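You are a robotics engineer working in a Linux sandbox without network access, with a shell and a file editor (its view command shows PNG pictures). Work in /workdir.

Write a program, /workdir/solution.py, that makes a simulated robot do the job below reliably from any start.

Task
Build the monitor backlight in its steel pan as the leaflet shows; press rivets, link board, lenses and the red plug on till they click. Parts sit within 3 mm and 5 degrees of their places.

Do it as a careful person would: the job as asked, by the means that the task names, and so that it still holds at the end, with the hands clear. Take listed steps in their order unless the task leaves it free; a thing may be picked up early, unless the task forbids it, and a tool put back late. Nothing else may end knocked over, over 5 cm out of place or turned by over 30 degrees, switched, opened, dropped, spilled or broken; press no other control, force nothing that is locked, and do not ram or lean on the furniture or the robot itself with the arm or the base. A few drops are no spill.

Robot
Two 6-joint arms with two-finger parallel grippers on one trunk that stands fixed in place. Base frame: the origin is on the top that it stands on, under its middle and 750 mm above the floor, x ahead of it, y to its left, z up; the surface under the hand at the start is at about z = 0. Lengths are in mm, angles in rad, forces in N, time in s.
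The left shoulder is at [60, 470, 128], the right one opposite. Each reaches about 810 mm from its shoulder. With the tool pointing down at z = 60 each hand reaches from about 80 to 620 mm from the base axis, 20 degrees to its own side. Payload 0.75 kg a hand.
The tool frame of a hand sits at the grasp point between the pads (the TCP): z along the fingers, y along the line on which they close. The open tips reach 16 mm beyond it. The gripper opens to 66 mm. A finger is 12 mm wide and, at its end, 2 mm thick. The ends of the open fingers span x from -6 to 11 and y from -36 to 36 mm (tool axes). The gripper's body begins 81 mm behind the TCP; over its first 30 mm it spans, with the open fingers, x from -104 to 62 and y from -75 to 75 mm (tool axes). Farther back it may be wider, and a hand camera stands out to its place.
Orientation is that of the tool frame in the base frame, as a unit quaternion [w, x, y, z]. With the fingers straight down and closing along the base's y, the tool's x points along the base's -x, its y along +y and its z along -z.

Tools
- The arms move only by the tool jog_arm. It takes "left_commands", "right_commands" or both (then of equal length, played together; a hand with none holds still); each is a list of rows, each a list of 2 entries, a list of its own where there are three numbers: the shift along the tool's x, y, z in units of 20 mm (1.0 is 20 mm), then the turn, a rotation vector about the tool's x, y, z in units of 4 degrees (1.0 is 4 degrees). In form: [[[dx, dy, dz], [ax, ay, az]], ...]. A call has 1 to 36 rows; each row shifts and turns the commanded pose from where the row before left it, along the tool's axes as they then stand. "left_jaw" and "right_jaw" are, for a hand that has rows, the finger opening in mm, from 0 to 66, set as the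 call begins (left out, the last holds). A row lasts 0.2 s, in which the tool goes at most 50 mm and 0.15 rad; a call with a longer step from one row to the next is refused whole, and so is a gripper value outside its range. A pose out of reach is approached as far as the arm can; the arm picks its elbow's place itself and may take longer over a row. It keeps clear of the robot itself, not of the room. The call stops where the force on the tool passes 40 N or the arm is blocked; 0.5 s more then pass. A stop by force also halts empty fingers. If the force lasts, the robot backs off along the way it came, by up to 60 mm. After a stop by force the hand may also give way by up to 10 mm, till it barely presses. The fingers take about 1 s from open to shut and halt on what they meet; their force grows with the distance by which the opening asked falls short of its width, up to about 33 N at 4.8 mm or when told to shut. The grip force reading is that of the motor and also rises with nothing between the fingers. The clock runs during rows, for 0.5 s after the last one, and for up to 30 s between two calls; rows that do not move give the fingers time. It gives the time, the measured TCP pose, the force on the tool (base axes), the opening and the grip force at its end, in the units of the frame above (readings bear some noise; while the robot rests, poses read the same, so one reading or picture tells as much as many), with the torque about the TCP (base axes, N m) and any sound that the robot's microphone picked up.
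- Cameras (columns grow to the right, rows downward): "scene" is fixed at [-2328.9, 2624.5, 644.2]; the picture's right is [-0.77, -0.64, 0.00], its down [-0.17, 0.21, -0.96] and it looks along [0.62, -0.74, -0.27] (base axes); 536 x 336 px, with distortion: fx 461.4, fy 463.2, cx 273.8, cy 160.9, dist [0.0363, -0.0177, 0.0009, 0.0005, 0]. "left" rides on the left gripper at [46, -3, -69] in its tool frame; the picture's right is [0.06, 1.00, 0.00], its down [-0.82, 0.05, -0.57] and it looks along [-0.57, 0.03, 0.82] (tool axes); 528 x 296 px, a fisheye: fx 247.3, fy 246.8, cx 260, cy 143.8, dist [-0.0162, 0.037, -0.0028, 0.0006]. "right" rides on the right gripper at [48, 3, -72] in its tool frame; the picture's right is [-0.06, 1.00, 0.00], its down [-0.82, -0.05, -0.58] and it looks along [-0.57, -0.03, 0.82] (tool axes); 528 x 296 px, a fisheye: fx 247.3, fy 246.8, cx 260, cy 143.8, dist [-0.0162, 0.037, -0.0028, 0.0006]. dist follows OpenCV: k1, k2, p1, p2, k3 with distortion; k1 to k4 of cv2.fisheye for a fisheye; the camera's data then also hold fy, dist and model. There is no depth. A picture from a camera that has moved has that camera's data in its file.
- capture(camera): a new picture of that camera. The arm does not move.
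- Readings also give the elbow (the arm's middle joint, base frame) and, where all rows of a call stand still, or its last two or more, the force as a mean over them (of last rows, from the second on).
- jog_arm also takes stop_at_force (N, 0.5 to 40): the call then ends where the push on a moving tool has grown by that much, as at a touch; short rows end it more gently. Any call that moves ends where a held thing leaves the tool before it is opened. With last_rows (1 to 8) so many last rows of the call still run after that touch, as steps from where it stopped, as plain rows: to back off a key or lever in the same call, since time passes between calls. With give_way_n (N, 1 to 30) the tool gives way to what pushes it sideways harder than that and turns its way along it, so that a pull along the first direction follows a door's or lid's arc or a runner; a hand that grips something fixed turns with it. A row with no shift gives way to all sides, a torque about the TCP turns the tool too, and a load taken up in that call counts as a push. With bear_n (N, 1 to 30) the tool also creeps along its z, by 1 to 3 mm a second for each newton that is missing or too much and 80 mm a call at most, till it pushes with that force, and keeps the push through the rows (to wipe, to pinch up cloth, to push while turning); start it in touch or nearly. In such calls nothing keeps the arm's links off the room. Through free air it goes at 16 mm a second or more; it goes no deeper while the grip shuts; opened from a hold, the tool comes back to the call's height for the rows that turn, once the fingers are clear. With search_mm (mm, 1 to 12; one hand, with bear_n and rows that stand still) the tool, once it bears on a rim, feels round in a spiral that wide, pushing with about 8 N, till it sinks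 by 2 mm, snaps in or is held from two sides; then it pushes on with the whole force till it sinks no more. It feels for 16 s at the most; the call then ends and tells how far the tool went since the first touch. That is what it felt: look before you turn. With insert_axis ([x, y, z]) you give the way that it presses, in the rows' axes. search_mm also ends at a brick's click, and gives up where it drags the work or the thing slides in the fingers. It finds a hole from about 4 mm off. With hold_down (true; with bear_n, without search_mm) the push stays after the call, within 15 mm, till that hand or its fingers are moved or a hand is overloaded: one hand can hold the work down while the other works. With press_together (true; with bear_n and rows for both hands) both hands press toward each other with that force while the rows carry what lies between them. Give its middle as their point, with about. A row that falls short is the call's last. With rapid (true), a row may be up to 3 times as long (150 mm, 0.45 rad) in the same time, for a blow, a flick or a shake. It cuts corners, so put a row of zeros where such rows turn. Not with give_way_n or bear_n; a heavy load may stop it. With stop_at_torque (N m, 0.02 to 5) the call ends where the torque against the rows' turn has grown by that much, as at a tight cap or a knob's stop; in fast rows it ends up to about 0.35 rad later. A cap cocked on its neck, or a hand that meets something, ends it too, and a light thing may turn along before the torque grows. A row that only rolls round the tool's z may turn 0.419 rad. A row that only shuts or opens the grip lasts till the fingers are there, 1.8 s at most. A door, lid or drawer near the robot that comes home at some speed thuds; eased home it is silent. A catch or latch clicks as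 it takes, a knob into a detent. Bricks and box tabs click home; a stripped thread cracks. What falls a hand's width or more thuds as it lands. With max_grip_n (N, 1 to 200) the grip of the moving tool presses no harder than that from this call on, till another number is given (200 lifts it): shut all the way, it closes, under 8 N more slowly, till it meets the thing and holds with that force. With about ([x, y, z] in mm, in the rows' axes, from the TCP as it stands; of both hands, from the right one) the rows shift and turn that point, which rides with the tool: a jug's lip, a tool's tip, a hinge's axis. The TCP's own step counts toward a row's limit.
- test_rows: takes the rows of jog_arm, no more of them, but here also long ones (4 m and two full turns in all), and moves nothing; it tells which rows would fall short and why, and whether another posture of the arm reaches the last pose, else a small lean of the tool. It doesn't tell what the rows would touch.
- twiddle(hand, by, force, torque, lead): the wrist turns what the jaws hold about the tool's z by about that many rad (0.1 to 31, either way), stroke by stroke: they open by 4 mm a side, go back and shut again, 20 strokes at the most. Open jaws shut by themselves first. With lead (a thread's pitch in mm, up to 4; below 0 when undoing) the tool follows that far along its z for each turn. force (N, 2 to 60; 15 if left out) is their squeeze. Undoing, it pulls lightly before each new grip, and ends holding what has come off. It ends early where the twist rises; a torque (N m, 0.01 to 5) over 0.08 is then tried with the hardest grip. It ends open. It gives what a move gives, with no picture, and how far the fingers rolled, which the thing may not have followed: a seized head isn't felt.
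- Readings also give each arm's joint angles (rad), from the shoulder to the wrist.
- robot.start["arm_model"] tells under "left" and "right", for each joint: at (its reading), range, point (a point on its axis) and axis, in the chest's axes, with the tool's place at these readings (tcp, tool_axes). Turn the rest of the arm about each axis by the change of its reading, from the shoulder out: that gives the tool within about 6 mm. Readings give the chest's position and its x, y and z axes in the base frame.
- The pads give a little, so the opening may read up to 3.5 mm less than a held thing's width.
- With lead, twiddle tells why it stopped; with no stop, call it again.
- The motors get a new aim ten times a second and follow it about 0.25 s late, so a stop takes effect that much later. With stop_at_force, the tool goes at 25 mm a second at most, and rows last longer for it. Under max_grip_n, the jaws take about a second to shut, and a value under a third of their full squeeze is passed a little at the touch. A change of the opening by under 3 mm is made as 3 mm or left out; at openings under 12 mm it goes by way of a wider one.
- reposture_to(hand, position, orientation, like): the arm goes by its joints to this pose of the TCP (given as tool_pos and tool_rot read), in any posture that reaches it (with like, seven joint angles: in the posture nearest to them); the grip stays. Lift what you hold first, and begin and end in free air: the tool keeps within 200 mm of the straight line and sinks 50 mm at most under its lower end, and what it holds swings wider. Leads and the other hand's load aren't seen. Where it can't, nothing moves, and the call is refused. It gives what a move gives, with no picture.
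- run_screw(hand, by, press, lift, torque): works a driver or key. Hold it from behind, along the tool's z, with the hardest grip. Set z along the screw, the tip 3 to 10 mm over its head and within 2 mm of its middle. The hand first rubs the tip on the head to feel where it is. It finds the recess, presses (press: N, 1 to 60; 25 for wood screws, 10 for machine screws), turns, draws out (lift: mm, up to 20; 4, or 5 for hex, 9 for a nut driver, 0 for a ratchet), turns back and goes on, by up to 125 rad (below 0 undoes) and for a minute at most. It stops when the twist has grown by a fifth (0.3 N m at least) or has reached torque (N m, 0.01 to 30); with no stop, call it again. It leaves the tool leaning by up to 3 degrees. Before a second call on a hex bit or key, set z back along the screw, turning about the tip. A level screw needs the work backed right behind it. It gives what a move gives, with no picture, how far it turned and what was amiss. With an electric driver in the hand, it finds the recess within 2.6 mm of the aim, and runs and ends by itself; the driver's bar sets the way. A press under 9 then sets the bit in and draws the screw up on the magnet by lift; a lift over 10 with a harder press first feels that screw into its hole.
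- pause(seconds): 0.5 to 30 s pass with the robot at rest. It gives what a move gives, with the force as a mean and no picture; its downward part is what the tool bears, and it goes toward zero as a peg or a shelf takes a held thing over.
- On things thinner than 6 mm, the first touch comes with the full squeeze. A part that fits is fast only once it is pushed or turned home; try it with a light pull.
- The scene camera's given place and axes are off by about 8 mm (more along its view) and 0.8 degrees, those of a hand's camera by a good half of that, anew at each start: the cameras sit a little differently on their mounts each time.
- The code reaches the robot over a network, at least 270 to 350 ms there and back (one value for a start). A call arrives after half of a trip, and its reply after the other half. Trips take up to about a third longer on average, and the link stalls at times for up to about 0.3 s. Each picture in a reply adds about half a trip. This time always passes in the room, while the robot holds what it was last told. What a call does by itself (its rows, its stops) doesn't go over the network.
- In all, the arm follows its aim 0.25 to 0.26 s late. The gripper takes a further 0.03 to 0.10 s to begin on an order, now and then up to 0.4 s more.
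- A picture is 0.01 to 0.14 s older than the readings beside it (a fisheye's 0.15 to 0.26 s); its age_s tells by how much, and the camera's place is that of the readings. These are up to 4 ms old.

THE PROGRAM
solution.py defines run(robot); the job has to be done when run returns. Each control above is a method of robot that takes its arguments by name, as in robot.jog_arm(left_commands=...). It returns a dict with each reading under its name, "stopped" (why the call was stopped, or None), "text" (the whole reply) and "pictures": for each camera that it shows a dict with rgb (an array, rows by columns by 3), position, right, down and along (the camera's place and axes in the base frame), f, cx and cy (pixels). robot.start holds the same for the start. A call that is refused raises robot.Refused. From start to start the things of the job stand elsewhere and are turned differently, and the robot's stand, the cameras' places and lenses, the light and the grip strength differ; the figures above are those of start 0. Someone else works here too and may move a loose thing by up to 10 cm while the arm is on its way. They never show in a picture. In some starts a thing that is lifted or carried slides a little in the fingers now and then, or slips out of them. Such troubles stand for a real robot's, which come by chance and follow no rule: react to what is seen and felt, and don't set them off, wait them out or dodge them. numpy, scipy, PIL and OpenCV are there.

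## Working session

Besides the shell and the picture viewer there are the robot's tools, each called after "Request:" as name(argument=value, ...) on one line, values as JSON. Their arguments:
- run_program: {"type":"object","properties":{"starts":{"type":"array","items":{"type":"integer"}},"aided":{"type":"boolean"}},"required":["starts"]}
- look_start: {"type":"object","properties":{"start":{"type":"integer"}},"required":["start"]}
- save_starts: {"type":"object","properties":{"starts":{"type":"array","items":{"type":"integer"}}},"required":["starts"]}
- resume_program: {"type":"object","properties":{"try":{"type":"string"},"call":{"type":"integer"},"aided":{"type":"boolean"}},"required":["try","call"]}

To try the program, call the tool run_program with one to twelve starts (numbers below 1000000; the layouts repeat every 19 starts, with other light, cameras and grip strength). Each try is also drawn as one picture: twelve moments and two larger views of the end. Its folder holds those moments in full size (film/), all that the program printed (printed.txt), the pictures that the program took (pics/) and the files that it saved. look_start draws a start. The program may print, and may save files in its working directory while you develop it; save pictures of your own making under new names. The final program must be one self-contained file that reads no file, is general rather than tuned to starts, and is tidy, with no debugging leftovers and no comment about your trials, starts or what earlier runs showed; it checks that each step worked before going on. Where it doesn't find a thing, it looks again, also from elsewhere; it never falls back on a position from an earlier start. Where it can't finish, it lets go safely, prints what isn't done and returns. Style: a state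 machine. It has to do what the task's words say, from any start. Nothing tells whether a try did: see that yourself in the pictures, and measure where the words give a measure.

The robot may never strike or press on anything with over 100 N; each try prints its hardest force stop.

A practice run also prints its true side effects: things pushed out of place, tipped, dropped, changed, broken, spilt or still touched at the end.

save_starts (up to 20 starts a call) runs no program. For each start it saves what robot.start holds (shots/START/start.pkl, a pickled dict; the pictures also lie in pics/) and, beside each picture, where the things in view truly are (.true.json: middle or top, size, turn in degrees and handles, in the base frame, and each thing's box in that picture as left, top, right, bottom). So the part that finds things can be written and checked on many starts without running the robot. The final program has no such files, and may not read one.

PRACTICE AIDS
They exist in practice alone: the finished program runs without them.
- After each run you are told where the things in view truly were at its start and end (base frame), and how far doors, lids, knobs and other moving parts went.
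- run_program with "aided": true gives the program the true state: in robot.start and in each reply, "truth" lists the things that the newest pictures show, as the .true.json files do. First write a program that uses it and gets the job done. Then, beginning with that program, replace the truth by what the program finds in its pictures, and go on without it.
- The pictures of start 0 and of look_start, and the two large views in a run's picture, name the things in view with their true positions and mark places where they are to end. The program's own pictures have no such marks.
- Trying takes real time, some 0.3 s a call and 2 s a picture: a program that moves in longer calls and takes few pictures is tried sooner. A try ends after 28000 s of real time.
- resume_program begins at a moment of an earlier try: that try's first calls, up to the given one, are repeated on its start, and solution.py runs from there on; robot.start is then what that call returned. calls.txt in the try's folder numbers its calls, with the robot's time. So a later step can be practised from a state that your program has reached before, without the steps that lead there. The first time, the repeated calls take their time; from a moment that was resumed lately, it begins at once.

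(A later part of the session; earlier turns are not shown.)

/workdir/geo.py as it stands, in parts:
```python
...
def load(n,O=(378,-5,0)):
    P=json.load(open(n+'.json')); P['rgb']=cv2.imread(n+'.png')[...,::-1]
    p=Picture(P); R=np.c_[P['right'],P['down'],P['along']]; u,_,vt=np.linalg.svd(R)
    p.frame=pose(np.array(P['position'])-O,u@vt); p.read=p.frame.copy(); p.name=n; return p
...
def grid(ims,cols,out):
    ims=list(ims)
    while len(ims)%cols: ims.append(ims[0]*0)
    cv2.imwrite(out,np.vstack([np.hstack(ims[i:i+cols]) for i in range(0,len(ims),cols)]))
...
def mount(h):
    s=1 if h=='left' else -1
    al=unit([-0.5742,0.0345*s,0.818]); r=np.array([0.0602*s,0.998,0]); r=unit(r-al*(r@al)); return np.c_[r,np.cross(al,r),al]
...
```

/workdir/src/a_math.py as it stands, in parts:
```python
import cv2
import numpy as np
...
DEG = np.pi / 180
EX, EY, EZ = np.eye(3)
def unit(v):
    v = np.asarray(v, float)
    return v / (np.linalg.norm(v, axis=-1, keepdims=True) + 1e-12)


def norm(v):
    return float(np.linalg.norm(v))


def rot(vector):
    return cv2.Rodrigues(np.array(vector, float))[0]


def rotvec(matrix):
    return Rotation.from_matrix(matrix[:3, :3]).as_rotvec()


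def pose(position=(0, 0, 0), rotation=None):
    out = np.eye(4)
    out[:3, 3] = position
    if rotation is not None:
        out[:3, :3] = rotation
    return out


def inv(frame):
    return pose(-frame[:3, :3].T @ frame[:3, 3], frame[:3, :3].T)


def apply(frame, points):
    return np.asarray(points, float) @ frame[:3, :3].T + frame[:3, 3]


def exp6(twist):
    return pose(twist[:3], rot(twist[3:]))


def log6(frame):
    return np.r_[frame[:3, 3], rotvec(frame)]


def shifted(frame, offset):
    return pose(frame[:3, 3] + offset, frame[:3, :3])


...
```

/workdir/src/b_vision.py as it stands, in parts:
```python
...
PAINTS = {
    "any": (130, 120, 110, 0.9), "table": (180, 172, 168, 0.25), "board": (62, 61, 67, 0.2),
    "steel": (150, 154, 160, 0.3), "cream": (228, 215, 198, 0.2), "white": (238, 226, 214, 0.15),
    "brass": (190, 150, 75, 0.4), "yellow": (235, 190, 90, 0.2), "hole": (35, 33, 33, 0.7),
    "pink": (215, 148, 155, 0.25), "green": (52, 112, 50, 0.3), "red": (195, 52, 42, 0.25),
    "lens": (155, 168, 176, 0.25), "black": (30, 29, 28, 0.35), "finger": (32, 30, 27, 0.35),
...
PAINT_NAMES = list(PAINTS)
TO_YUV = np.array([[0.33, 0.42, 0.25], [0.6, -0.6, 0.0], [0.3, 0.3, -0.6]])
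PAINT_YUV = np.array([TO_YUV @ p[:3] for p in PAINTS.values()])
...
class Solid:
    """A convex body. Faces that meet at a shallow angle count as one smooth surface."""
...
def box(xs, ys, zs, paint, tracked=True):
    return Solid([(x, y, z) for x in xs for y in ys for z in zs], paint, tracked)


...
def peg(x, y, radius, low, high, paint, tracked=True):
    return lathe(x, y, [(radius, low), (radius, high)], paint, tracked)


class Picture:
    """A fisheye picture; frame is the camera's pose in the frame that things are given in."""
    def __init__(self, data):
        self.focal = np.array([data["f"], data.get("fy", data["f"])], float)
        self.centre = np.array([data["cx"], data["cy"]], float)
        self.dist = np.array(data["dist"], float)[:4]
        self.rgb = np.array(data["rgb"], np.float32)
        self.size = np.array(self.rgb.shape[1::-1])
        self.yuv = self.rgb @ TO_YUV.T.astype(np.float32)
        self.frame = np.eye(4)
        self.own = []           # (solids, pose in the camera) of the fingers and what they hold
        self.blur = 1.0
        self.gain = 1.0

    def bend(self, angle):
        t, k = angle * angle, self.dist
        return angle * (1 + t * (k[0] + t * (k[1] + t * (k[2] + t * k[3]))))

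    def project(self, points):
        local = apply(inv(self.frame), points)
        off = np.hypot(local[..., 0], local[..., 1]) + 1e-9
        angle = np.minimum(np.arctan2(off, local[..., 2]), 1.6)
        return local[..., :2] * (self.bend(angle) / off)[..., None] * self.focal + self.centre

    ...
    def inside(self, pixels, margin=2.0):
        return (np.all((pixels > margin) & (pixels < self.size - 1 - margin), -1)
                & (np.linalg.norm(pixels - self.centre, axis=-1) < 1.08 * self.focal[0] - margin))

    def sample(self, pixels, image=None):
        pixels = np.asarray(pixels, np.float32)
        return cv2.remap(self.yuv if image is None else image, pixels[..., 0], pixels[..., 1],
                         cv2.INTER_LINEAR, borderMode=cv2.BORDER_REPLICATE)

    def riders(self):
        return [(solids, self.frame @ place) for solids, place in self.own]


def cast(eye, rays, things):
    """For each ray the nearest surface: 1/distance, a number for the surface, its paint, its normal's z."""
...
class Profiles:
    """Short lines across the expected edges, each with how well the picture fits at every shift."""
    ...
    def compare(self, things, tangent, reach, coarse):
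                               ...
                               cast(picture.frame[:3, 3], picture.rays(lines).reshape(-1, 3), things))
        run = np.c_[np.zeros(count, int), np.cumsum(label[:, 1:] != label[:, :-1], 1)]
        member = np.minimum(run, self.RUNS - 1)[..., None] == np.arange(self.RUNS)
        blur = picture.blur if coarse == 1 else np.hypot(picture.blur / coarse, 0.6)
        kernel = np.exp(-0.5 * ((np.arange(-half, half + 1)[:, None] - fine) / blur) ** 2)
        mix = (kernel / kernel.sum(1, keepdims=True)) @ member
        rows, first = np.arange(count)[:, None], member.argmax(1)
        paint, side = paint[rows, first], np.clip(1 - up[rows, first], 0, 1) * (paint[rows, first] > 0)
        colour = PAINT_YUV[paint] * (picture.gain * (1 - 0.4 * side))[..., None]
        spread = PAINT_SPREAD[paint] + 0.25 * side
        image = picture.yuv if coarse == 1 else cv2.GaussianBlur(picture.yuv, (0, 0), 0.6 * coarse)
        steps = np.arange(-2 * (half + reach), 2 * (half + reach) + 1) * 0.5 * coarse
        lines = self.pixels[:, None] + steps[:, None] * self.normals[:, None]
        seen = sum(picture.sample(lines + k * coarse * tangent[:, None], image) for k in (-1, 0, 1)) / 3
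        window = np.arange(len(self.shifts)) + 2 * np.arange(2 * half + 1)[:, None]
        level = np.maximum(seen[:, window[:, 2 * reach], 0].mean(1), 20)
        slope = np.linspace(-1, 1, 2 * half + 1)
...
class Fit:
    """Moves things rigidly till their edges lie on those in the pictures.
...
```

View /workdir/v/a.png

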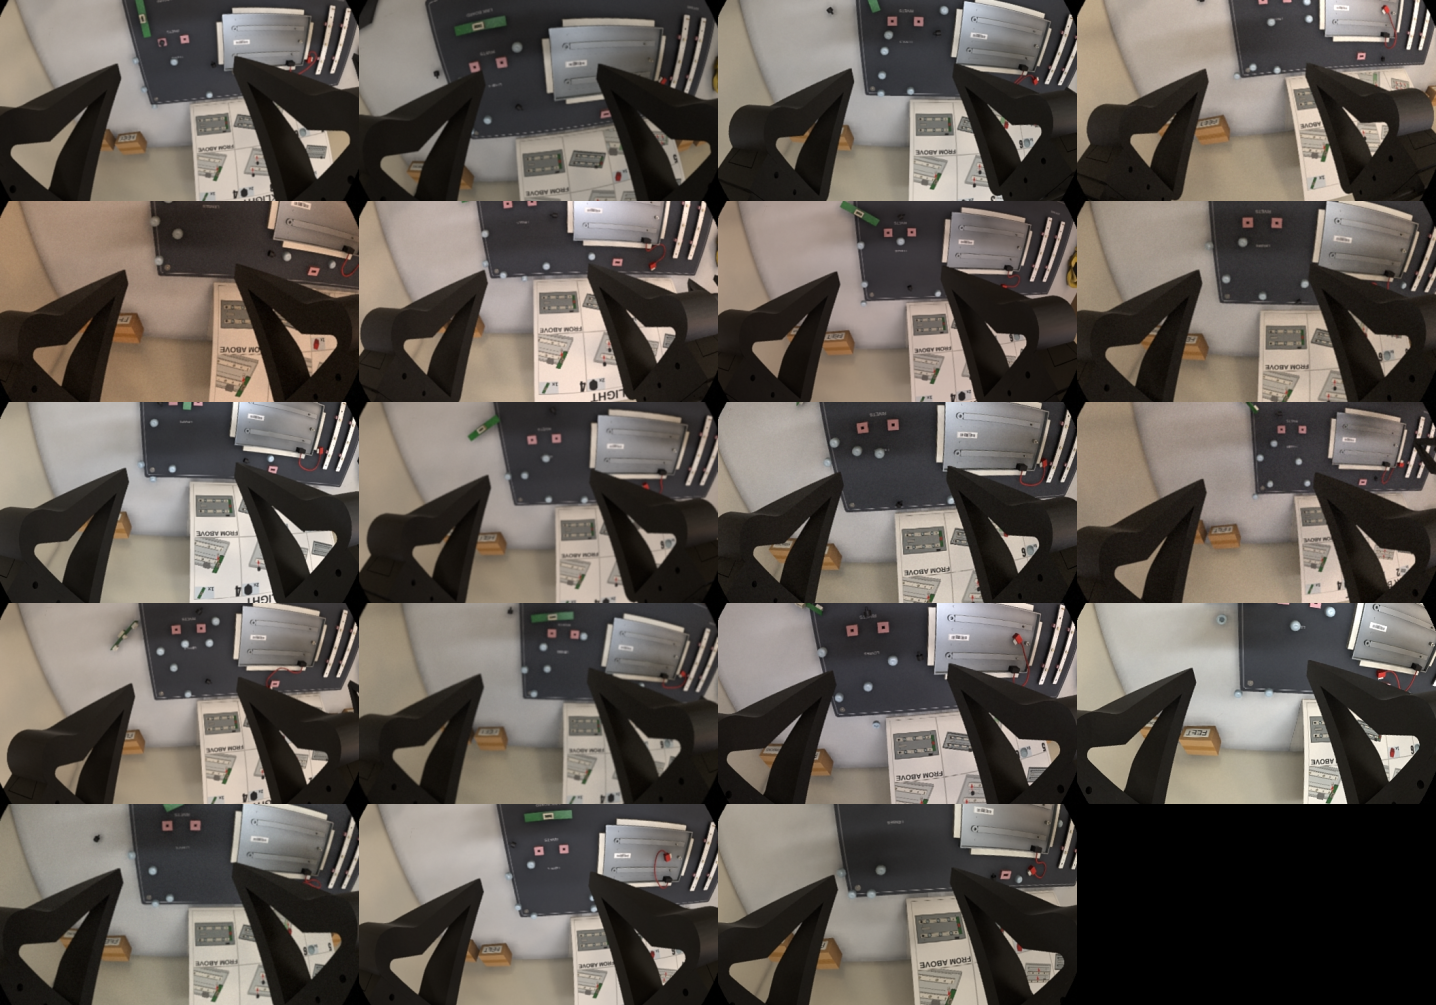

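```bash
cd /workdir && cat > src/c_shapes.py <<'E'
from b_vision import *
# ---------------------------------------------------------------- shapes (mm)
# The kit's frame has its origin on the table under the pan's middle, x away from the robot, y to its left.

BOARD_TOP, BOARD_X, BOARD_Y = 7.0, 160.0, 320.0
RIB_X, RIB_TOP = 34.0, 13.8
PIN_Y, BOSS_Y, BLADE_Y = 70.0, -88.0, 92.0
LED_YS = (46.0, -9.5, -65.0)
REST_YS, REST_TOP = (185.0, 250.0), 15.5


def kit_shape():
    """What is fixed: table, board, jig, pan and holders."""
    top, floor, rim = BOARD_TOP, 10.5, 18.3
    solids = [box((-330, 600), (-600, 700), (-5, 0), "table", False),
              box((-BOARD_X, BOARD_X), (-BOARD_Y, BOARD_Y), (0, top), "board"),
              box((-67, 67), (-114, 114), (top, floor), "steel", False),
              peg(0, BLADE_Y, 3.9, floor, 18.2, "cream"), peg(0, BLADE_Y, 1.6, 18.2, 23.8, "cream"),
              box((-5.65, 5.65), (-90, -50), (floor - 0.1, floor + 0.02), "white"),
              box((54.2, 65.6), (59.3, 80.6), (floor, 25.6), "black"),
              box((113.1, 131.1), (-12.8, 12.8), (top, 15.7), "pink"),
              box((119.4, 124.8), (-6.5, 6.5), (15.6, 15.72), "hole")]
    for y in (-250.0, -211.2):
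        solids += [box((-28.8, -11.2), (y - 8.8, y + 8.8), (top, 15.7), "pink"),
                   box((-22.4, -17.6), (y - 2.4, y + 2.4), (15.6, 15.72), "hole")]
    for s in (-1, 1):
        for heights, tracked in (((floor, rim), True), ((top, floor), False)):
            solids += [box((s * 65.85, s * 68), (-115, 115), heights, "steel", tracked),
                       box((-68, 68), (s * 112.85, s * 115), heights, "steel", tracked)]
        x = s * RIB_X
        solids += [box((s * 68.9, s * 80.7), (-91.9, 91.9), (top, 15.6), "cream"),
                   box((-50.9, 50.9), (s * 115.9, s * 127.6), (top, 15.6), "cream"),
                   box((x - 5.5, x + 5.5), (-83, 99.4), (floor, RIB_TOP), "steel"),
                   peg(x, BOSS_Y, 5.5, floor, RIB_TOP, "steel"),
                   peg(x, BOSS_Y, 1.9, RIB_TOP - 0.1, RIB_TOP + 0.02, "hole"),
                   peg(x, PIN_Y, 1.7, RIB_TOP, 21.3, "steel"),
                   box((s * 152.5, s * 153.4), (-312, 312), (top - 0.1, top + 0.02), "line"),
                   box((-152, 152), (s * 312.5, s * 313.4), (top - 0.1, top + 0.02), "line")]
        solids += [box((s * 49.7, s * 60.8), (y - 15, y + 15), (top, REST_TOP), "pink", False) for y in REST_YS]
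    return solids


def bar_shape():
    """Origin under its middle, y toward the brass blade."""
    solids = [box((-9.2, 9.2), (-100, 100), (0, 2.4), "white"),
              box((-2.9, 2.9), (BLADE_Y - 0.9, BLADE_Y + 0.9), (2.4, 7.6), "brass")]
    solids += [peg(0, y, 1.9, 2.3, 2.42, "hole") for y in (PIN_Y, BOSS_Y)]
    for y in LED_YS:
        solids += [peg(0, y, 3.9, 2.4, 6.0, "white"), box((-1.9, 1.9), (y - 1.9, y + 1.9), (5.9, 6.02), "yellow")]
    return solids


def finger_shape():
    """The finger on the +y side, shut. Origin between the fingers' ends, axes those of the tool."""
    def block(profile, ys):
        return [(x, y, z) for x, z in profile for y in ys]
    waist = block(((12.8, -40), (-19.2, -40)), (3.93, 19.4))
    return [Solid(block(((4.95, 0), (-4.95, 0)), (-0.05, 1.6)) + waist, "finger"),
            Solid(waist + block(((19, -56), (-31, -71)), (5, 24)), "finger", False),
            Solid(block(((18, -54), (24, -58), (26, -64), (24, -72), (16, -100), (-30, -100), (-31, -71)), (5, 27)),
                  "finger", False),
            Solid(block(((14, -73), (-28, -73), (14, -110), (-28, -110)), (7, 42)), "finger", False)]


KIT, BAR, FINGER = kit_shape(), bar_shape(), finger_shape()
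OTHER_FINGER = [Solid(s.points * [1, -1, 1], "finger", s.tracked) for s in FINGER]


def fingers(opening):
    return [(FINGER, pose((0, opening / 2, 0))), (OTHER_FINGER, pose((0, -opening / 2, 0)))]
E
cat > src/d_arm.py <<'E'
from c_shapes import *
# ---------------------------------------------------------------- one arm: geometry and its errors

UPPER_ARM, FOREARM, WRIST = np.array([59.55, 0, 300.0]), 300.0, 199.7
TOOL = rot(EY * np.pi / 2)
TIP = pose((3.4, 0, 15.5))              # between the fingers' ends, seen from the TCP
FOCUS = pose((0, 0, 100))               # ahead of a camera, where its errors are measured
JOINT_LOW = np.array([-3.0, -1.7, 0.42, -2.9, 0.2, -3.0])
JOINT_HIGH = np.array([3.0, 1.18, 3.0, 2.9, 2.15, 3.0])


def about(axis, angle):
    c, s = np.cos(angle), np.sin(angle)
    return np.array(([[1, 0, 0], [0, c, -s], [0, s, c]], [[c, 0, s], [0, 1, 0], [-s, 0, c]],
                     [[c, -s, 0], [s, c, 0], [0, 0, 1]])[axis])


def pointing(heading, lean=0.0):
    """A tool that points down, turned about the vertical, then leaning so that its camera looks steeper."""
    return about(2, heading) @ np.diag([-1.0, 1, -1]) @ about(1, lean)


class Kinematics:
    """Joint angles to fingertips in the kit's frame, with the errors that pictures have revealed."""

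    def __init__(self, side):
        self.side, self.sign = side, -1.0 if side == "left" else 1.0
        self.shoulder = np.array([60, -470 * self.sign, 128])
        self.offsets, self.base = np.zeros(6), np.eye(4)
        along = unit([-0.579, -0.0345 * self.sign, 0.8147])
        across = unit(np.cross(along, np.cross([-0.0602 * self.sign, 0.998, 0], along)))
        self.camera = self.mount = pose((48, 0, -88), np.c_[across, np.cross(along, across), along])
        self.mount_weight = np.diag(1 / np.array([6, 6, 6, 0.01, 0.01, 0.01]) ** 2)
        self.sightings, self.cover = [], np.eye(18)

    def chain(self, q):
        """The joints' axes, a point on each, and the TCP, all in the base frame."""
        s = self.sign
        first = about(2, s * q[0])
        second = first @ about(1, q[1])
        third = second @ about(1, q[2] - np.pi / 2)
        fourth = third @ about(0, s * q[3])
        fifth = fourth @ about(1, q[4])
        elbow = self.shoulder + second @ UPPER_ARM
        wrist = elbow + third[:, 0] * FOREARM
        axes = np.array([s * EZ, first[:, 1], first[:, 1], s * third[:, 0], fourth[:, 1], s * fifth[:, 0]])
        points = np.array([self.shoulder, self.shoulder, elbow, wrist, wrist, wrist])
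        return axes, points, pose(wrist + fifth[:, 0] * WRIST, fifth @ about(0, s * q[5]) @ TOOL)

    def solve(self, tcp):
        """The joint angles for a TCP pose in the base frame; the arm is stretched if it is too far."""
        to = tcp[:3, 3] - tcp[:3, 2] * WRIST - self.shoulder
        upper, skew, span = norm(UPPER_ARM), np.arctan2(UPPER_ARM[0], UPPER_ARM[2]), norm(to)
        lift = np.arccos(np.clip((upper ** 2 + span ** 2 - FOREARM ** 2) / (2 * upper * span), -1, 1))
        fold = np.arccos(np.clip((upper ** 2 + FOREARM ** 2 - span ** 2) / (2 * upper * FOREARM), -1, 1))
        turn = np.arctan2(to[1], to[0])
        shoulder, elbow = np.arctan2(np.hypot(to[0], to[1]), to[2]) - lift - skew, np.pi - fold + skew
        rest = (about(2, turn) @ about(1, shoulder + elbow - np.pi / 2)).T @ tcp[:3, :3] @ TOOL.T
        return np.array([self.sign * turn, shoulder, elbow, self.sign * np.arctan2(rest[1, 0], -rest[2, 0]),
                         np.arccos(np.clip(rest[0, 0], -1, 1)), self.sign * np.arctan2(rest[0, 1], rest[0, 2])])

    def tip_at(self, q):
        return self.base @ self.chain(q + self.offsets)[2] @ TIP

    def joints_for(self, tip):
        return self.solve(inv(self.base) @ tip @ inv(TIP)) - self.offsets

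    def slopes(self, q, point):
        """How a point that rides on the hand shifts, and how the hand turns, with each joint."""
        axes, points, _ = self.chain(q + self.offsets)
        axes = axes @ self.base[:3, :3].T
        return np.r_[np.cross(axes, point - apply(self.base, points)).T, axes.T]

    def view_slopes(self, q):
        """The camera's focus and how it moves with the joints' offsets, the base and the camera's mount."""
        focus = self.tip_at(q) @ self.camera @ FOCUS
        base = np.eye(6)
        base[:3, 3:] = np.cross(np.eye(3), focus[:3, 3]).T
        return focus, np.c_[np.kron(np.eye(2), focus[:3, :3].T) @ np.c_[self.slopes(q, focus[:3, 3]), base], np.eye(6)]

    def calibrate(self, rounds=1):
        """Fits the errors to the sightings: (joint angles, the focus as seen, that pose's covariance)."""
        prior = np.diag(1 / np.r_[0.01, 0.02, 0.02, 0.04, 0.04, 0.06, 500, 500, 3, 0.005, 0.005, 1, np.ones(6)] ** 2)
        prior[12:, 12:] = self.mount_weight
        for _ in range(rounds):
            state = np.r_[self.offsets, 0, 0, self.base[2, 3], rotvec(self.base)[:2], 0,
                          log6(inv(self.mount @ FOCUS) @ self.camera @ FOCUS)]
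            information, pull = prior.copy(), -prior @ state
            rows = []
            for q, seen, cover in self.sightings:
                focus, slopes = self.view_slopes(q)
                rows.append((slopes, log6(inv(focus) @ seen), np.linalg.inv(cover + READING_COVER)))
            misses = np.array([miss @ weight @ miss for _, miss, weight in rows])
            for (slopes, miss, weight), trust in zip(rows, 1 / (1 + misses / max(15, 2 * np.median(misses)))):
                information += trust * slopes.T @ weight @ slopes
                pull += trust * slopes.T @ weight @ miss
            self.cover = np.linalg.inv(information)
            step = self.cover @ pull
            self.offsets = self.offsets + step[:6]
            self.base = exp6(step[6:12]) @ self.base
            self.camera = self.camera @ FOCUS @ exp6(step[12:]) @ inv(FOCUS)
        return misses


READING_COVER = np.diag(np.array([0.15, 0.15, 0.15, 0.0012, 0.0012, 0.0012]) ** 2)
E
cat > t9.py <<'E'
import sys; sys.path.insert(0,'src')
from d_arm import *
import pickle,time
np.set_printoptions(suppress=True,linewidth=190,precision=2)
g,pics=pickle.load(open('kit1.pkl','rb'))
for run in ('005_start0','005_start12'):
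  L=pickle.load(open(f'runs/{run}/log.pkl','rb'))
  for h in ('left','right'):
    K=Kinematics(h); ps=[p for p in pics if p.run==run and p.h==h]; K.base=pose(-ps[0].O)
    for p in ps:
        q=K.solve(shifted(p.T,p.O)@pose((0,0,-16))); K.sightings.append((q,p.frame@FOCUS,READING_COVER*.3))
    t=time.time(); m=K.calibrate(12); t=time.time()-t
    P=Picture(L[int(ps[0].name.split('_')[-1])][4]['pictures'][h]); 
    P.rgb=np.max([p.rgb for p in ps[:5]],0); P.yuv=P.rgb@TO_YUV.T.astype(np.float32); P.frame=ps[0].H.copy()
    for it in range(2):
        f=Fit([P],fingers(65.9),[],P.frame@FOCUS,(5,5,5,.01,.01,.01),((2,4),(1,3),(1,2))); P.frame=inv(f.motion)@P.frame
    print(run,h,round(t,2),np.sort(m).round()[::3],'\n  off',K.offsets/DEG,'base',K.base[:3,3]+ps[0].O,rotvec(K.base)/DEG,'cam',K.camera[:3,3],rotvec(inv(K.mount)@K.camera)/DEG)
    d=P.frame@inv(K.camera); print('  fingers',f.support,P.frame[:3,3],'diff at tip',d[:3,3],rotvec(d)/DEG,f.spread*[1,1,1,57,57,57],np.sqrt(np.diag(K.cover))[12:]*[1,1,1,57,57,57])
E
python3 t9.py
```

```text
005_start0 left 0.07 [ 1.  2.  2.  3.  4.  4.  6.  9. 11.] 
  off [ 0.    0.08  0.06  0.54  0.25 -2.59] base [ 3.05  0.02 -1.14] [ 0.05 -0.21  0.18] cam [ 49.61   0.93 -97.36] [ 0.17 -0.12  0.  ]
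  fingers 0.7479452054794521 [ 49.31   0.29 -97.08] diff at tip [-0.14 -0.09  0.36] [-0.27  0.09 -0.11] [0.04 0.04 0.1  0.1  0.16 0.04] [0.07 0.1  0.15 0.02 0.33 0.46]
005_start0 right 0.06 [  1.   2.   2.   3.   4.   4.   6.   7. 699.] 
  off [-0.   -0.19  0.14 -2.47 -0.38  5.24] base [-7.12  1.19 -0.29] [0.   0.15 0.74] cam [ 39.25   3.35 -84.99] [-0.22 -0.08  0.13]
  fingers 0.76905311778291 [ 39.09   3.6  -84.96] diff at tip [-0.05 -0.2   0.06] [0.12 0.06 0.39] [0.03 0.05 0.07 0.07 0.14 0.03] [0.16 0.12 0.17 0.02 0.33 0.46]
005_start12 left 0.07 [ 0.  1.  2.  4.  4.  5.  7. 13. 43.] 
  off [-0.   -0.15  0.01  0.21 -0.83 -2.71] base [-2.46 -0.05 -0.03] [0.02 0.1  0.04] cam [ 47.94  -4.65 -87.3 ] [-0.03 -0.01  0.08]
  fingers 0.6917293233082706 [ 47.95  -5.28 -87.94] diff at tip [ 0.09 -0.14 -0.62] [-0.2   0.04 -0.21] [0.04 0.05 0.09 0.1  0.19 0.04] [0.08 0.11 0.17 0.02 0.33 0.46]
005_start12 right 0.06 [    2.     3.     5.     6.     7.     8.    10.    24. 25957.] 
  off [-0.01 -0.29 -0.79 -2.61 -2.34  1.25] base [-19.48   0.93  -1.95] [-0.19  0.74  0.68] cam [ 51.9   -1.53 -89.51] [ 0.57 -0.14 -0.06]
  fingers 0.6953125 [ 51.58  -1.13 -89.57] diff at tip [-0.14 -0.31  0.05] [0.07 0.12 0.67] [0.04 0.04 0.08 0.08 0.18 0.03] [0.07 0.16 0.2  0.03 0.32 0.46]
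```

```bash
cd /workdir && python3 - <<'E'
import re
s=open('src/d_arm.py').read()
s=s.replace('''

READING_COVER = np.diag(np.array([0.15, 0.15, 0.15, 0.0012, 0.0012, 0.0012]) ** 2)
''','')
s=s.replace('''JOINT_LOW =''','''READING_COVER = np.diag(np.array([0.15, 0.15, 0.15, 0.0012, 0.0012, 0.0012]) ** 2)
JOINT_LOW =''')
open('src/d_arm.py','w').write(s)
s=open('src/b_vision.py').read()
s=s.replace('''        self.own = []           # (solids, pose in the camera) of the fingers and what they hold
        self.blur = 1.0
        self.gain = 1.0
''','''        self.own = []           # (solids, pose in the camera) of the fingers and what they hold
        self.blur = 1.0

    def tint(self, factors):
        self.rgb = self.rgb * np.float32(factors)
        self.yuv = self.rgb @ TO_YUV.T.astype(np.float32)
''').replace('''        self.rgb = np.array(data["rgb"], np.float32)
        self.size = np.array(self.rgb.shape[1::-1])
        self.yuv = self.rgb @ TO_YUV.T.astype(np.float32)
''','''        self.rgb = np.array(data["rgb"], np.float32)
        self.yuv = self.rgb @ TO_YUV.T.astype(np.float32)
        self.size = np.array(self.rgb.shape[1::-1])
''').replace("(picture.gain * (1 - 0.4 * side))[..., None]","(1 - 0.4 * side)[..., None]")
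s=s.replace('''    def riders(self):''','''    def grid(self, step):
        """Evenly spread pixels, rows by columns."""
        return np.stack(np.meshgrid(*(np.arange(step // 2, n, step) for n in self.size)), -1).astype(float)

    def balance(self, things):
        """Takes out the camera's brightness and colour cast, by the board and the table."""
        pixels = self.grid(9).reshape(-1, 2)
        pixels = pixels[self.inside(pixels)]
        near, _, paint, up = cast(self.frame[:3, 3], self.rays(pixels), things + self.riders())
        seen, ratios = self.sample(pixels[None], self.rgb)[0], []
        for name, share in (("board", 1), ("table", 3)):
            mine = (paint == PAINT_NAMES.index(name)) & (up > 0.9) & (near > 1 / 450)
            ratios.append((np.array(PAINTS[name][:3]) / (seen[mine] + 1))[::share])
        ratios = np.vstack(ratios)
        if len(ratios) < 30:
            return None
        level = ratios.mean(1, keepdims=True)
        factors = np.median(ratios / level, 0) * np.median(level)
        self.tint(factors)
        return factors

    def riders(self):''')
open('src/b_vision.py','w').write(s)
E
cat > src/e_move.py <<'E'
from d_arm import *
# ---------------------------------------------------------------- one arm: moving

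STIFFNESS = np.array([43.0, 265.0, 227.0, 10.4, 37.0, 10.4]) * 1000     # N mm per rad
STILL = [[0, 0, 0], [0, 0, 0]]


class Arm(Kinematics):
    """Moves the fingertips to poses in the kit's frame, leading each joint by what its friction holds back."""

    def __init__(self, side, link):
        super().__init__(side)
        self.link = link
        self.aim = self.solve(self.tcp)
        self.lead = np.array([[-5, -19, -6.5, -2, -3, -5.5], [5, 7, 4.5, 3, 0, 6.5]]) / 1000
        self.goal = None
        self.load = None            # (part, its pose between the fingers)

    def reading(self, name):
        return self.link.reply[f"{self.side}_{name}"]

    @property
    def tcp(self):
        w, x, y, z = self.reading("tool_rot")
        return pose(self.reading("tool_pos"), Rotation.from_quat([x, y, z, w]).as_matrix())

    @property
    def joints(self):
        return self.solve(self.tcp)

    @property
    def tip(self):
        return self.tip_at(self.joints)

    @property
    def opening(self):
        return float(self.reading("grip_width"))

    def send(self, aims, speed=40.0, jaw=None, rest=0, **options):
        """Plays joint aims as rows of tool steps. Returns False if the robot stopped short."""
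        frames, last = [self.chain(self.aim)[2]], self.aim
        for aim in aims:
            step = log6(inv(frames[-1]) @ self.chain(aim)[2])
            count = max(1, int(np.ceil(max(norm(step[:3]) / speed, norm(step[3:]) / 0.13,
                                           np.abs(aim - last).max() / 0.2))))
            frames += [self.chain(last + (aim - last) * (k + 1) / count)[2] for k in range(count)]
            last = aim
        steps = [log6(inv(a) @ b) for a, b in zip(frames, frames[1:])]
        rows = [[(s[:3] / 20).tolist(), (s[3:] / (4 * DEG)).tolist()] for s in steps] + [STILL] * rest
        if jaw is not None:
            options[f"{self.side}_jaw"] = float(np.clip(jaw, 0, 66))
        for first in range(0, len(rows), 36):
            reply = self.link.call("jog_arm", **{f"{self.side}_commands": rows[first:first + 36]}, **options)
            if reply["stopped"] or "now the measured one" in reply["text"]:
                self.aim = self.joints
                return False
        self.aim = last
        return True

    def follow(self, path, **options):
        """Goes through these joint angles, and learns how far each joint stays behind."""
        last, lead = self.joints, self.aim - self.joints
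        aims, way, run = [], np.zeros(6, int), np.zeros(6)
        for q in path:
            moves = np.abs(q - last) > 6e-4
            turned = moves & ((q > last) != way)
            way = np.where(moves, q > last, way)
            run = np.where(turned, 0, run) + np.abs(q - last) * moves
            lead = np.where(moves, self.lead[way, range(6)], lead + last - q)
            if not aims and np.abs(lead + last - self.aim).max() > 0.008 and np.abs(q - last).max() > 0.004:
                aims.append(last + 0.8 * (lead + last - self.aim) + self.aim - last)
            aims.append(q + lead)
            last = np.where(moves, q, last)
        done = self.send(aims, **options)
        self.link.note(self, path, way, run, done)
        if done:
            trust = np.clip(run / 0.004, 0, 1) * np.array([0.5, 0.7, 0.5, 0.3, 0.3, 0.5])
            self.lead[way, range(6)] += trust * np.clip(self.aim - self.joints - self.lead[way, range(6)], -0.008, 0.008)
        return done

    def glide(self, tip, speed=40.0, **options):
        """Moves the fingertips along a straight line."""
        start = self.tip
        shift, turn = tip[:3, 3] - start[:3, 3], rotvec(inv(start) @ tip)
        count = max(1, int(np.ceil(max(norm(shift) / (0.9 * speed), norm(turn) / 0.12))))
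        self.goal = tip
        return self.follow([self.joints_for(pose(start[:3, 3] + shift * k / count,
                                                 start[:3, :3] @ rot(turn * k / count)))
                            for k in range(1, count + 1)], speed=max(speed, 20), **options)
E
cat > src/f_cell.py <<'E'
from e_move import *
# ---------------------------------------------------------------- finding the kit


class Link:
    """The connection to the robot, with its latest readings and the sounds that were heard."""

    def __init__(self, robot):
        self.robot, self.reply, self.log = robot, robot.start, []

    def call(self, name, **arguments):
        self.reply = getattr(self.robot, name)(**arguments)
        return self.reply

    def note(self, arm, path, way, run, done):
        self.log.append(dict(side=arm.side, q=arm.joints, aim=arm.aim, want=path[-1], way=way, run=run, done=done,
                             force=arm.reading("wrist_force"), torque=arm.reading("torque")))


def plan_view(things, half, step):
    """Seen from above: 1 where these things are light, -1 where they are dark."""
    xs, ys = (np.arange(-n, n + 1, step) for n in half)
    eye = np.array([0, 0, 3000.0])
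    points = np.stack(np.broadcast_arrays(xs[:, None], ys, 10.0), -1)
    paint = cast(eye, unit(points.reshape(-1, 3) - eye), things)[2].reshape(points.shape[:2])
    return np.where(PAINT_YUV[paint, 0] > 100, 1.0, -1.0).astype(np.float32)


def guess_kit(pictures, things, step=5.0):
    """Lays the pictures on the table and finds the kit's pattern there. Gives the base's pose in the kit."""
    xs, ys = np.arange(-100, 900, step), np.arange(-750, 750, step)
    points = np.stack(np.broadcast_arrays(xs[:, None], ys, 10.0), -1)
    total, count = np.zeros(points.shape[:2], np.float32), np.zeros(points.shape[:2], np.float32)
    for picture in pictures:
        eye, pixels = picture.frame[:3, 3], picture.project(points)
        rays = unit(points - eye)
        free = cast(eye, rays.reshape(-1, 3), picture.riders())[0].reshape(count.shape) == 0
        seen = picture.inside(pixels) & free & (rays[..., 2] < -0.55)
        light = picture.sample(pixels)[..., 0]
        if seen.any():
            total += seen * np.tanh(4 * np.log((light + 1) / (0.55 * np.percentile(light[seen], 92))))
            count += seen
    total /= np.maximum(count, 1)
    pattern = np.pad(plan_view(things, (180, 350), step), ((35, 35), (8, 8)))
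    middle, best = (np.array(pattern.shape[::-1]) - 1) / 2, (-np.inf, None)
    for turn in np.arange(-40, 41, 4.0):
        turned = cv2.warpAffine(pattern, cv2.getRotationMatrix2D(tuple(middle), turn, 1), pattern.shape[::-1])
        _, score, _, (column, row) = cv2.minMaxLoc(cv2.matchTemplate(total, turned, cv2.TM_CCORR))
        if score > best[0]:
            best = score, pose((xs[row] + middle[1] * step, ys[column] + middle[0] * step, 0), about(2, turn * DEG))
    return inv(best[1])


def fit_camera(picture, things, sigma, stages, most=600):
    """Corrects the picture's pose so that the things fall where they are seen."""
    fit = Fit([picture], things, [], picture.frame @ FOCUS, sigma, stages, spacing=4, most=most)
    picture.frame = inv(fit.motion) @ picture.frame
    return fit


def search_camera(picture, things, guesses, sigma):
    """Like fit_camera, from several rough guesses."""
    tried = []
    for guess in guesses:
        picture.frame = guess
        tried.append((fit_camera(picture, things, sigma, ((6, 5), (3, 5), (2, 4), (1, 3), (1, 2))), picture.frame))
    fit, picture.frame = max(tried, key=lambda entry: entry[0].support)
    return fit


def fit_mount(arm, pictures):
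    """Finds the camera's place on the hand, and its blur, from the open fingers' outlines."""
    lightest = copy.copy(pictures[0])
    lightest.rgb, lightest.own = np.max([p.rgb for p in pictures], 0), []
    lightest.tint(1)
    guesses = [arm.mount @ pose(d) for d in np.r_[[(0, 0, 0)], 7 * np.eye(3), -7 * np.eye(3), [12 * EZ, -12 * EZ]]]
    fit = search_camera(lightest, fingers(arm.opening), guesses, (7, 7, 9, 0.004, 0.004, 0.004))
    fit = fit_camera(lightest, fingers(arm.opening), (3, 3, 3, 0.01, 0.01, 0.01), ((1, 2), (1, 2)))
    if fit.support > 0.4:
        arm.camera = arm.mount = lightest.frame
        arm.mount_weight = np.linalg.inv(2 * fit.cover + np.diag([0.1, 0.1, 0.3, 0.002, 0.002, 0.002]) ** 2)
    return fit.support


def fit_blur(pictures, things):
    blurs, misfits = np.array([0.6, 0.75, 0.9, 1.1, 1.3, 1.55, 1.8]), []
    for blur in blurs:
        for picture in pictures:
            picture.blur = blur
        misfits.append(np.mean(np.log(np.hstack([Profiles(p, things, [], 1, 6, 200).misfit.min(1) for p in pictures]))))
    return float(blurs[np.argmin(misfits)])


def place_picture(arm, picture):
    """Gives a picture the pose that the arm's readings say, and the fingers that are in its way."""
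    picture.frame = arm.tip_at(picture.joints) @ arm.camera
    picture.own = [(solids, inv(arm.camera) @ place) for solids, place in fingers(picture.opening)]


def fit_arm(arm, pictures, things):
    """Calibrates an arm from its first pictures. Gives how many of them agree."""
    arm.base, arm.offsets, arm.sightings = np.eye(4), np.zeros(6), []
    for picture in pictures:
        place_picture(arm, picture)
    arm.base = guess_kit(pictures, things)
    for rough in (True, True, False):
        arm.sightings, supports = [], []
        for picture in pictures:
            place_picture(arm, picture)
            picture.balance(things)
            turns = np.r_[[(0, 0, 0)], 3 * DEG * np.eye(3)[:2], -3 * DEG * np.eye(3)[:2]] if rough else [(0, 0, 0)]
            fit = search_camera(picture, things, [picture.frame @ pose(rotation=rot(t)) for t in turns],
                                (15, 15, 15, 0.06, 0.06, 0.06) if rough else (3, 3, 3, 0.01, 0.01, 0.01))
            supports.append(fit.support)
            if fit.support > 0.4:
                arm.sightings.append((picture.joints, picture.frame @ FOCUS, 2 * fit.cover))
        if not arm.sightings:
            return 0
        misses = arm.calibrate(8)
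        print(arm.side, np.round(supports, 2), misses.round())
    return int(np.sum(misses < 40))
E
sed -i 's/^import cv2$/import copy\n\nimport cv2/' src/a_math.py
cat > dev.py <<'E'
import sys; sys.path.insert(0,'/workdir/src'); sys.path.insert(0,'/workdir')
from f_cell import *
import pickle,time
np.set_printoptions(suppress=True,linewidth=190,precision=2)
FIXED=[(KIT,np.eye(4))]+[(BAR,pose((0,y,REST_TOP),about(2,np.pi/2))) for y in REST_YS]
def snap(arm):
    r=arm.link.robot.capture(camera=arm.side); p=Picture(r['pictures'][arm.side]); p.joints=arm.joints; p.opening=arm.opening; p.side=arm.side; p.truth=r.get('truth'); p.blur=getattr(arm,'blur',1.0)
    place_picture(arm,p); return p
def look(arm,things=FIXED):
    p=snap(arm); p.balance(things); f0=p.frame
    fit=fit_camera(p,things,(2,2,2,.01,.01,.01),((2,3),(1,3),(1,2))); p.support=fit.support; p.miss=log6(inv(f0@FOCUS)@p.frame@FOCUS)
    if fit.support>.4 and fit.count>80: arm.sightings.append((p.joints,p.frame@FOCUS,2*fit.cover)); arm.calibrate(1)
    return p
def swing(arm,tip,**k):
    return arm.follow([arm.joints_for(tip)],**k)
def park(arm):
    swing(arm,arm.base@pose((250,-arm.sign*330,170),pointing(arm.sign*0.5)))
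def survey(arm):
    s=-arm.sign; ps=[]
    for x,y,z,hd,ln in ((270,200,200,-10,20),(330,130,170,-75,15),(260,30,160,-110,5),(250,60,130,20,10),(300,170,130,-40,-10)):
        swing(arm,pose((x,s*y,z),pointing(s*hd*DEG,ln*DEG)),rest=1); ps.append(snap(arm))
    sup=fit_mount(arm,ps); n=fit_arm(arm,ps,FIXED); arm.blur=fit_blur(ps,FIXED)
    print(arm.side,'mount',round(sup,2),arm.camera[:3,3],'n',n,'blur',arm.blur,'base',arm.base[:3,3],'off',arm.offsets/DEG)
    return ps
E
cat > solution.py <<'E'
import sys; sys.path.insert(0,'/workdir')
from dev import *
def run(robot):
    link=Link(robot); L,R=Arm('left',link),Arm('right',link); out={}
    park(R); out['pl']=survey(L); park(L); out['pr']=survey(R)
    rng=np.random.default_rng(1); res=[]
    arm=R
    for i in range(12):
        tip=pose((rng.uniform(-100,60),rng.uniform(-250,-60),55),pointing(rng.uniform(-.5,1.5),0))
        swing(arm,shifted(tip,30*EZ)); arm.glide(tip,speed=15)
        errs=[arm.tip[:3,3]-tip[:3,3]]
        for k in range(4):
            q=arm.joints; J=arm.slopes(q,arm.tip[:3,3])[:3]; e=-errs[-1]; d=np.zeros(6)
            if i%3==0: d[:3]=np.linalg.solve(J[:,:3],e)
            elif i%3==1: d[[0,4]]=np.linalg.solve(J[:2][:,[0,4]],e[:2])
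            if i%3==2:
                d[[3,4]]=np.linalg.solve(J[:2][:,[3,4]],e[:2]); arm.send([arm.aim+d])
            else: arm.follow([q+d])
            errs.append(arm.tip[:3,3]-tip[:3,3])
        a=arm.tip; arm.glide(shifted(a,-6*EZ),speed=3); errs.append(arm.tip[:3,3]-a[:3,3]+6*EZ)
        p=look(arm)
        print(i%3,np.hstack(errs).round(1),round(p.support,2),p.miss[:3].round(1))
        arm.glide(shifted(tip,30*EZ))
    out['log']=link.log
    pickle.dump(out,open('out.pkl','wb'))
E
```

```text
(no output)
```

Request:
run_program(starts=[1,4])

```text
start 1: the program ran to its end; ended at 196 s after 130 calls; force stops 0; side effects: none; picture: runs/007_start1/film.png
truly, at the start (base frame, mm): white light bar middle [328.0, 230.0, 19.0], turned 0.0 degrees; white light bar middle [328.0, 295.0, 19.0], turned 0.0 degrees; round lens middle [286.0, -125.0, 12.0], turned -83.0 degrees; round lens middle [429.0, -213.0, 12.0], turned 165.0 degrees; round lens middle [362.0, -284.0, 5.0], turned 62.0 degrees; black push rivet middle [407.0, -139.0, 13.0], turned -56.0 degrees; round lens middle [457.0, 119.0, 12.0], turned -137.0 degrees; round lens middle [456.0, -263.0, 12.0], turned 61.0 degrees; round lens middle [334.0, -244.0, 12.0], turned 25.0 degrees; black push rivet middle [312.0, -294.0, 6.0], turned -92.0 degrees; green link board middle [238.0, -180.0, 15.0], turned 0.0 degrees; red power plug middle [381.0, 187.0, 13.0], turned 153.0 degrees; steel backlight pan middle [328.0, 45.0, 17.0], turned -90.0 degrees; red power lead middle [427.0, 145.0, 16.0]; black kit board middle [328.0, 45.0, 8.0], turned -90.0 degrees; leaflet middle [596.0, 45.0, 133.0], turned -90.0 degrees
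truly, at the end (base frame, mm): white light bar middle [328.0, 230.0, 19.0], turned 0.0 degrees; white light bar middle [328.0, 295.0, 19.0], turned 0.0 degrees; round lens middle [286.0, -125.0, 12.0], turned -83.0 degrees; round lens middle [429.0, -213.0, 12.0], turned 165.0 degrees; black push rivet middle [407.0, -139.0, 13.0], turned -56.0 degrees; round lens middle [457.0, 119.0, 12.0], turned -137.0 degrees; round lens middle [456.0, -263.0, 12.0], turned 61.0 degrees; round lens middle [334.0, -244.0, 12.0], turned 25.0 degrees; green link board middle [238.0, -180.0, 15.0], turned 0.0 degrees; red power plug middle [381.0, 187.0, 13.0], turned 153.0 degrees; steel backlight pan middle [328.0, 45.0, 17.0], turned -90.0 degrees; black kit board middle [328.0, 45.0, 8.0], turned -90.0 degrees; yellow cloth middle [354.0, 472.0, 22.0], its own corners [[244.0, 441.0, 1.0], [367.0, 435.0, 1.0], [398.0, 553.0, 1.0], [325.0, 418.0, 22.0]], 18% lying open; red power lead middle [427.0, 145.0, 16.0]; leaflet middle [596.0, 45.0, 133.0], turned -90.0 degrees; spares box lid middle [311.0, 95.0, -218.0], turned to -0.0 degrees (shut 90.0, open 0.0)
truly, parts that move: spares box lid turns from 90 (shut) to 0 (open) degrees: -0 at the start, -0 to -0 on the way, -0 at the end; spares box lid flap turns from 90 (shut) to 0 (open) degrees: 0 at the start, 0 to 0 on the way, 0 at the end
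left [0.97 0.92 0.92 0.94 0.96] [1. 4. 1. 1. 1.]
left [0.97 0.92 0.92 0.93 0.95] [1. 5. 1. 1. 1.]
left [0.96 0.91 0.92 0.92 0.95] [1. 4. 1. 1. 1.]
left mount 0.75 [ 45.12   0.3  -85.91] n 5 blur 0.75 base [-331.48  -45.88    0.15] off [-0.    0.06  0.24 -2.03  0.08 -0.03]
right [0.95 0.88 0.92 0.93 0.92] [10.  7. 10.  2.  1.]
right [0.95 0.9  0.93 0.92 0.92] [ 9.  7. 11.  2.  1.]
right [0.95 0.88 0.91 0.91 0.91] [10.  6. 12.  2.  1.]
right mount 0.75 [ 42.07   0.64 -84.29] n 5 blur 0.9 base [-323.42  -46.83    1.25] off [ 0.   -0.55  0.4   4.13 -2.2   1.74]
0 [ 1.   1.4  0.1  0.4  1.6 -0.9 -0.3  0.2 -2.4 -0.5 -1.5 -3.2  1.   0.6  0.8 -0.5 -0.2  0. ] 0.86 [-0.1 -0.1  0.1]
1 [-0.8  1.  -1.6 -2.6 -0.7 -2.6 -0.8 -0.7 -2.9 -0.8 -0.7 -3.   0.3  0.5 -3.  -0.4 -1.   0.5] 0.85 [-0.2 -0.2  0.6]
2 [ 0.6  1.3  0.5 -0.2  0.5 -1.1 -0.4  0.2 -1.4 -0.5  0.1 -1.6  1.  -1.2 -1.5  0.6  0.8  0.1] 0.87 [-0.  -0.3  0.1]
0 [-0.1 -0.3  0.3 -0.3 -1.1 -0.2  0.3  0.   0.3  0.4  0.2  0.4  0.1 -0.2 -2.1  0.   0.9  2.2] 0.83 [-0.  -0.2  0.4]
1 [ 2.9  0.9  2.1 -0.3 -3.8 -1.3 -0.5 -0.7 -1.2 -0.6 -0.7 -1.3 -0.5 -0.5 -1.5  0.7  1.1  1.2] 0.87 [-0.1  0.  -0.1]
2 [-1.  -1.8  1.3  0.4 -1.3 -1.   0.   0.  -1.1 -0.1 -0.1 -1.5  0.1  0.1 -1.6 -0.3 -0.6 -0.3] 0.82 [ 0.2 -0.2  0.1]
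0 [ 0.6  0.6 -0.7  1.   1.  -1.4  0.2 -0.3 -0.2  0.1 -0.5 -0.   0.6  0.9  1.3 -0.8  0.6  0.4] 0.82 [0.  0.1 0.1]
1 [-0.2  0.   0.4 -0.3 -0.   0.1 -0.4 -0.3 -1.  -0.5  0.9 -1.1 -1.   1.1 -1.2  0.2 -0.9 -1.4] 0.88 [-0.1 -0.   0.2]
2 [ 0.9  0.9  3.   0.6  0.7  0.1 -0.4 -0.6 -1.8 -0.6 -0.6 -2.1 -0.7 -0.6 -2.2  0.4  0.6  1.8] 0.93 [0.3 0.1 0.1]
0 [-0.9  1.   0.7 -0.7  0.2 -0.4  0.5 -0.9  0.9  0.2 -1.3 -0.3  0.3 -0.8 -0.5 -1.5 -1.2 -1.3] 0.88 [-0.1 -0.2 -0. ]
1 [-1.5 -1.3 -1.5  0.1 -0.8 -3.6  0.5  0.9 -3.7  0.6  0.6 -4.5  0.4  0.4 -4.6 -1.3 -0.8 -1.6] 0.82 [-0.  -0.3  0.5]
2 [-0.4 -0.4 -1.6 -1.2  0.2 -3.2 -0.9 -0.5 -3.9 -0.5 -0.7 -5.9  0.8  0.  -6.1  0.9  0.8 -2. ] 0.9 [ 0.1 -0.   0.1]

start 4: the program ran to its end; ended at 185 s after 130 calls; force stops 0; side effects: none; picture: runs/007_start4/film.png
truly, at the start (base frame, mm): white light bar middle [328.0, 230.0, 19.0], turned 0.0 degrees; white light bar middle [328.0, 295.0, 19.0], turned 0.0 degrees; round lens middle [427.0, -30.0, 12.0], turned 31.0 degrees; round lens middle [377.0, -269.0, 12.0], turned -170.0 degrees; round lens middle [451.0, -269.0, 12.0], turned 82.0 degrees; black push rivet middle [427.0, -62.0, 13.0], turned -22.0 degrees; round lens middle [429.0, 91.0, 12.0], turned 119.0 degrees; round lens middle [338.0, -244.0, 12.0], turned 62.0 degrees; round lens middle [400.0, -232.0, 12.0], turned -11.0 degrees; black push rivet middle [215.0, -307.0, 6.0], turned -143.0 degrees; green link board middle [238.0, -180.0, 15.0], turned 0.0 degrees; red power plug middle [381.0, 187.0, 13.0], turned -121.0 degrees; red power lead middle [426.0, 150.0, 16.0]; steel backlight pan middle [328.0, 45.0, 17.0], turned -90.0 degrees; black kit board middle [328.0, 45.0, 8.0], turned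 -90.0 degrees; leaflet middle [596.0, 45.0, 133.0], turned -90.0 degrees
truly, at the end (base frame, mm): white light bar middle [328.0, 230.0, 19.0], turned 0.0 degrees; white light bar middle [328.0, 295.0, 19.0], turned 0.0 degrees; round lens middle [427.0, -30.0, 12.0], turned 31.0 degrees; round lens middle [451.0, -269.0, 12.0], turned 82.0 degrees; black push rivet middle [427.0, -62.0, 13.0], turned -22.0 degrees; round lens middle [429.0, 91.0, 12.0], turned 119.0 degrees; round lens middle [338.0, -244.0, 12.0], turned 62.0 degrees; round lens middle [400.0, -232.0, 12.0], turned -11.0 degrees; green link board middle [238.0, -180.0, 15.0], turned 0.0 degrees; red power plug middle [381.0, 187.0, 13.0], turned -121.0 degrees; steel backlight pan middle [328.0, 45.0, 17.0], turned -90.0 degrees; black kit board middle [328.0, 45.0, 8.0], turned -90.0 degrees; yellow cloth middle [354.0, 472.0, 22.0], its own corners [[244.0, 441.0, 1.0], [368.0, 435.0, 1.0], [398.0, 552.0, 1.0], [325.0, 418.0, 22.0]], 18% lying open; red power lead middle [426.0, 150.0, 16.0]; leaflet middle [596.0, 45.0, 133.0], turned -90.0 degrees; spares box lid middle [311.0, 95.0, -218.0], turned to -0.0 degrees (shut 90.0, open 0.0)
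truly, parts that move: spares box lid flap turns from 90 (shut) to 0 (open) degrees: 0 at the start, 0 to 0 on the way, 0 at the end; spares box lid turns from 90 (shut) to 0 (open) degrees: -0 at the start, -0 to -0 on the way, -0 at the end
left [0.97 0.92 0.87 0.95 0.96] [2. 2. 2. 1. 7.]
left [0.97 0.93 0.87 0.94 0.96] [2. 2. 2. 1. 7.]
left [0.97 0.92 0.87 0.94 0.96] [2. 2. 2. 1. 7.]
left mount 0.74 [ 46.62  -0.64 -87.45] n 5 blur 0.75 base [-315.49  -43.29    1.07] off [-0.    0.33  0.22  1.59  2.18 -1.11]
right [0.93 0.88 0.91 0.94 0.9 ] [5. 6. 2. 2. 2.]
right [0.93 0.88 0.91 0.94 0.91] [5. 6. 2. 2. 2.]
right [0.93 0.88 0.91 0.93 0.9 ] [5. 6. 2. 2. 2.]
right mount 0.79 [ 43.98   0.85 -88.95] n 5 blur 0.75 base [-348.28  -43.41   -2.64] off [ 0.01  0.63 -0.07 -7.67 -0.34  1.33]
0 [ 1.5  1.4  3.1  1.2  1.2  1.9  0.3 -0.6 -1.7 -0.4 -1.8 -0.9  0.8  0.9 -0.1  0.4  1.1  1.8] 0.87 [-0.2  0.1 -0.1]
1 [ 0.5 -0.4  3.3  0.1 -0.6  1.2 -0.1 -0.8  0.1 -0.2 -0.7 -1.  -0.1 -0.6 -1.   1.3  0.1 -0.1] 0.8 [0.1 0.2 0.3]
2 [ 1.6  0.3  0.5 -0.1 -0.  -0.8 -0.3 -0.2 -1.1 -0.3 -0.2 -1.2 -0.3 -0.3 -1.4 -0.3 -0.  -1. ] 0.87 [-0.1 -0.  -0. ]
0 [ 0.4 -0.2 -0.4  0.3 -0.3 -0.6  0.  -0.1 -0.7 -0.  -0.2 -0.6 -0.2  0.1  0.4 -0.5 -0.9 -1. ] 0.83 [-0.8 -0.  -0.2]
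1 [ 0.1  0.1 -0.6 -0.2 -0.7 -2.  -0.6 -1.2 -3.6  1.2  0.4 -4.   1.   0.1 -4.8 -0.8 -1.   0.7] 0.89 [-0.3  0.2 -0.2]
2 [-0.9 -0.9 -0.   0.2 -0.5 -0.7  0.2 -0.6 -0.9  0.3 -0.7 -1.   0.2 -0.4 -1.6 -1.   0.5  0.4] 0.86 [-0.  -0.1  0. ]
0 [ 0.   0.5 -1.1  0.  -0.2 -2.2  0.2 -0.2 -0.   0.3 -0.2  0.1  0.2 -0.3  0.1 -0.2  0.4  0.3] 0.81 [ 0.2 -0.2 -0.1]
1 [-0.2 -0.6 -0.  -0.1 -0.4 -0.6 -0.1 -0.5 -0.8 -0.1 -0.5 -1.  -0.2 -0.5 -1.1 -0.3 -0.3 -0.6] 0.89 [-0.2 -0.1  0.2]
2 [ 1.   0.3  0.6  0.8 -0.5 -0.6 -1.7 -2.3 -3.3 -0.   0.1 -3.3  0.1  0.2 -3.3 -0.3 -0.1  0.4] 0.92 [ 0.1  0.4 -0.3]
0 [ 0.5 -0.3  0.5  0.4 -0.5 -0.2  0.2 -0.6 -0.4 -0.  -1.  -1.   0.5 -0.3 -0.3  0.2  0.5  0.7] 0.91 [ 0.1 -0.1  0.1]
1 [ 0.4  0.8  0.5 -1.3 -1.  -0.6  0.1 -0.3 -1.1 -0.  -0.3 -1.2 -0.2 -0.2 -1.3 -0.5 -0.5  0. ] 0.84 [ 0.2  0.1 -0.1]
2 [-1.3 -1.3 -2.8 -0.1 -0.5 -5.5 -0.  -0.4 -5.6 -0.1 -0.4 -6.9 -0.3 -0.5 -6.9  0.7  1.1 -1.4] 0.94 [-0.1 -0.1 -0. ]
```

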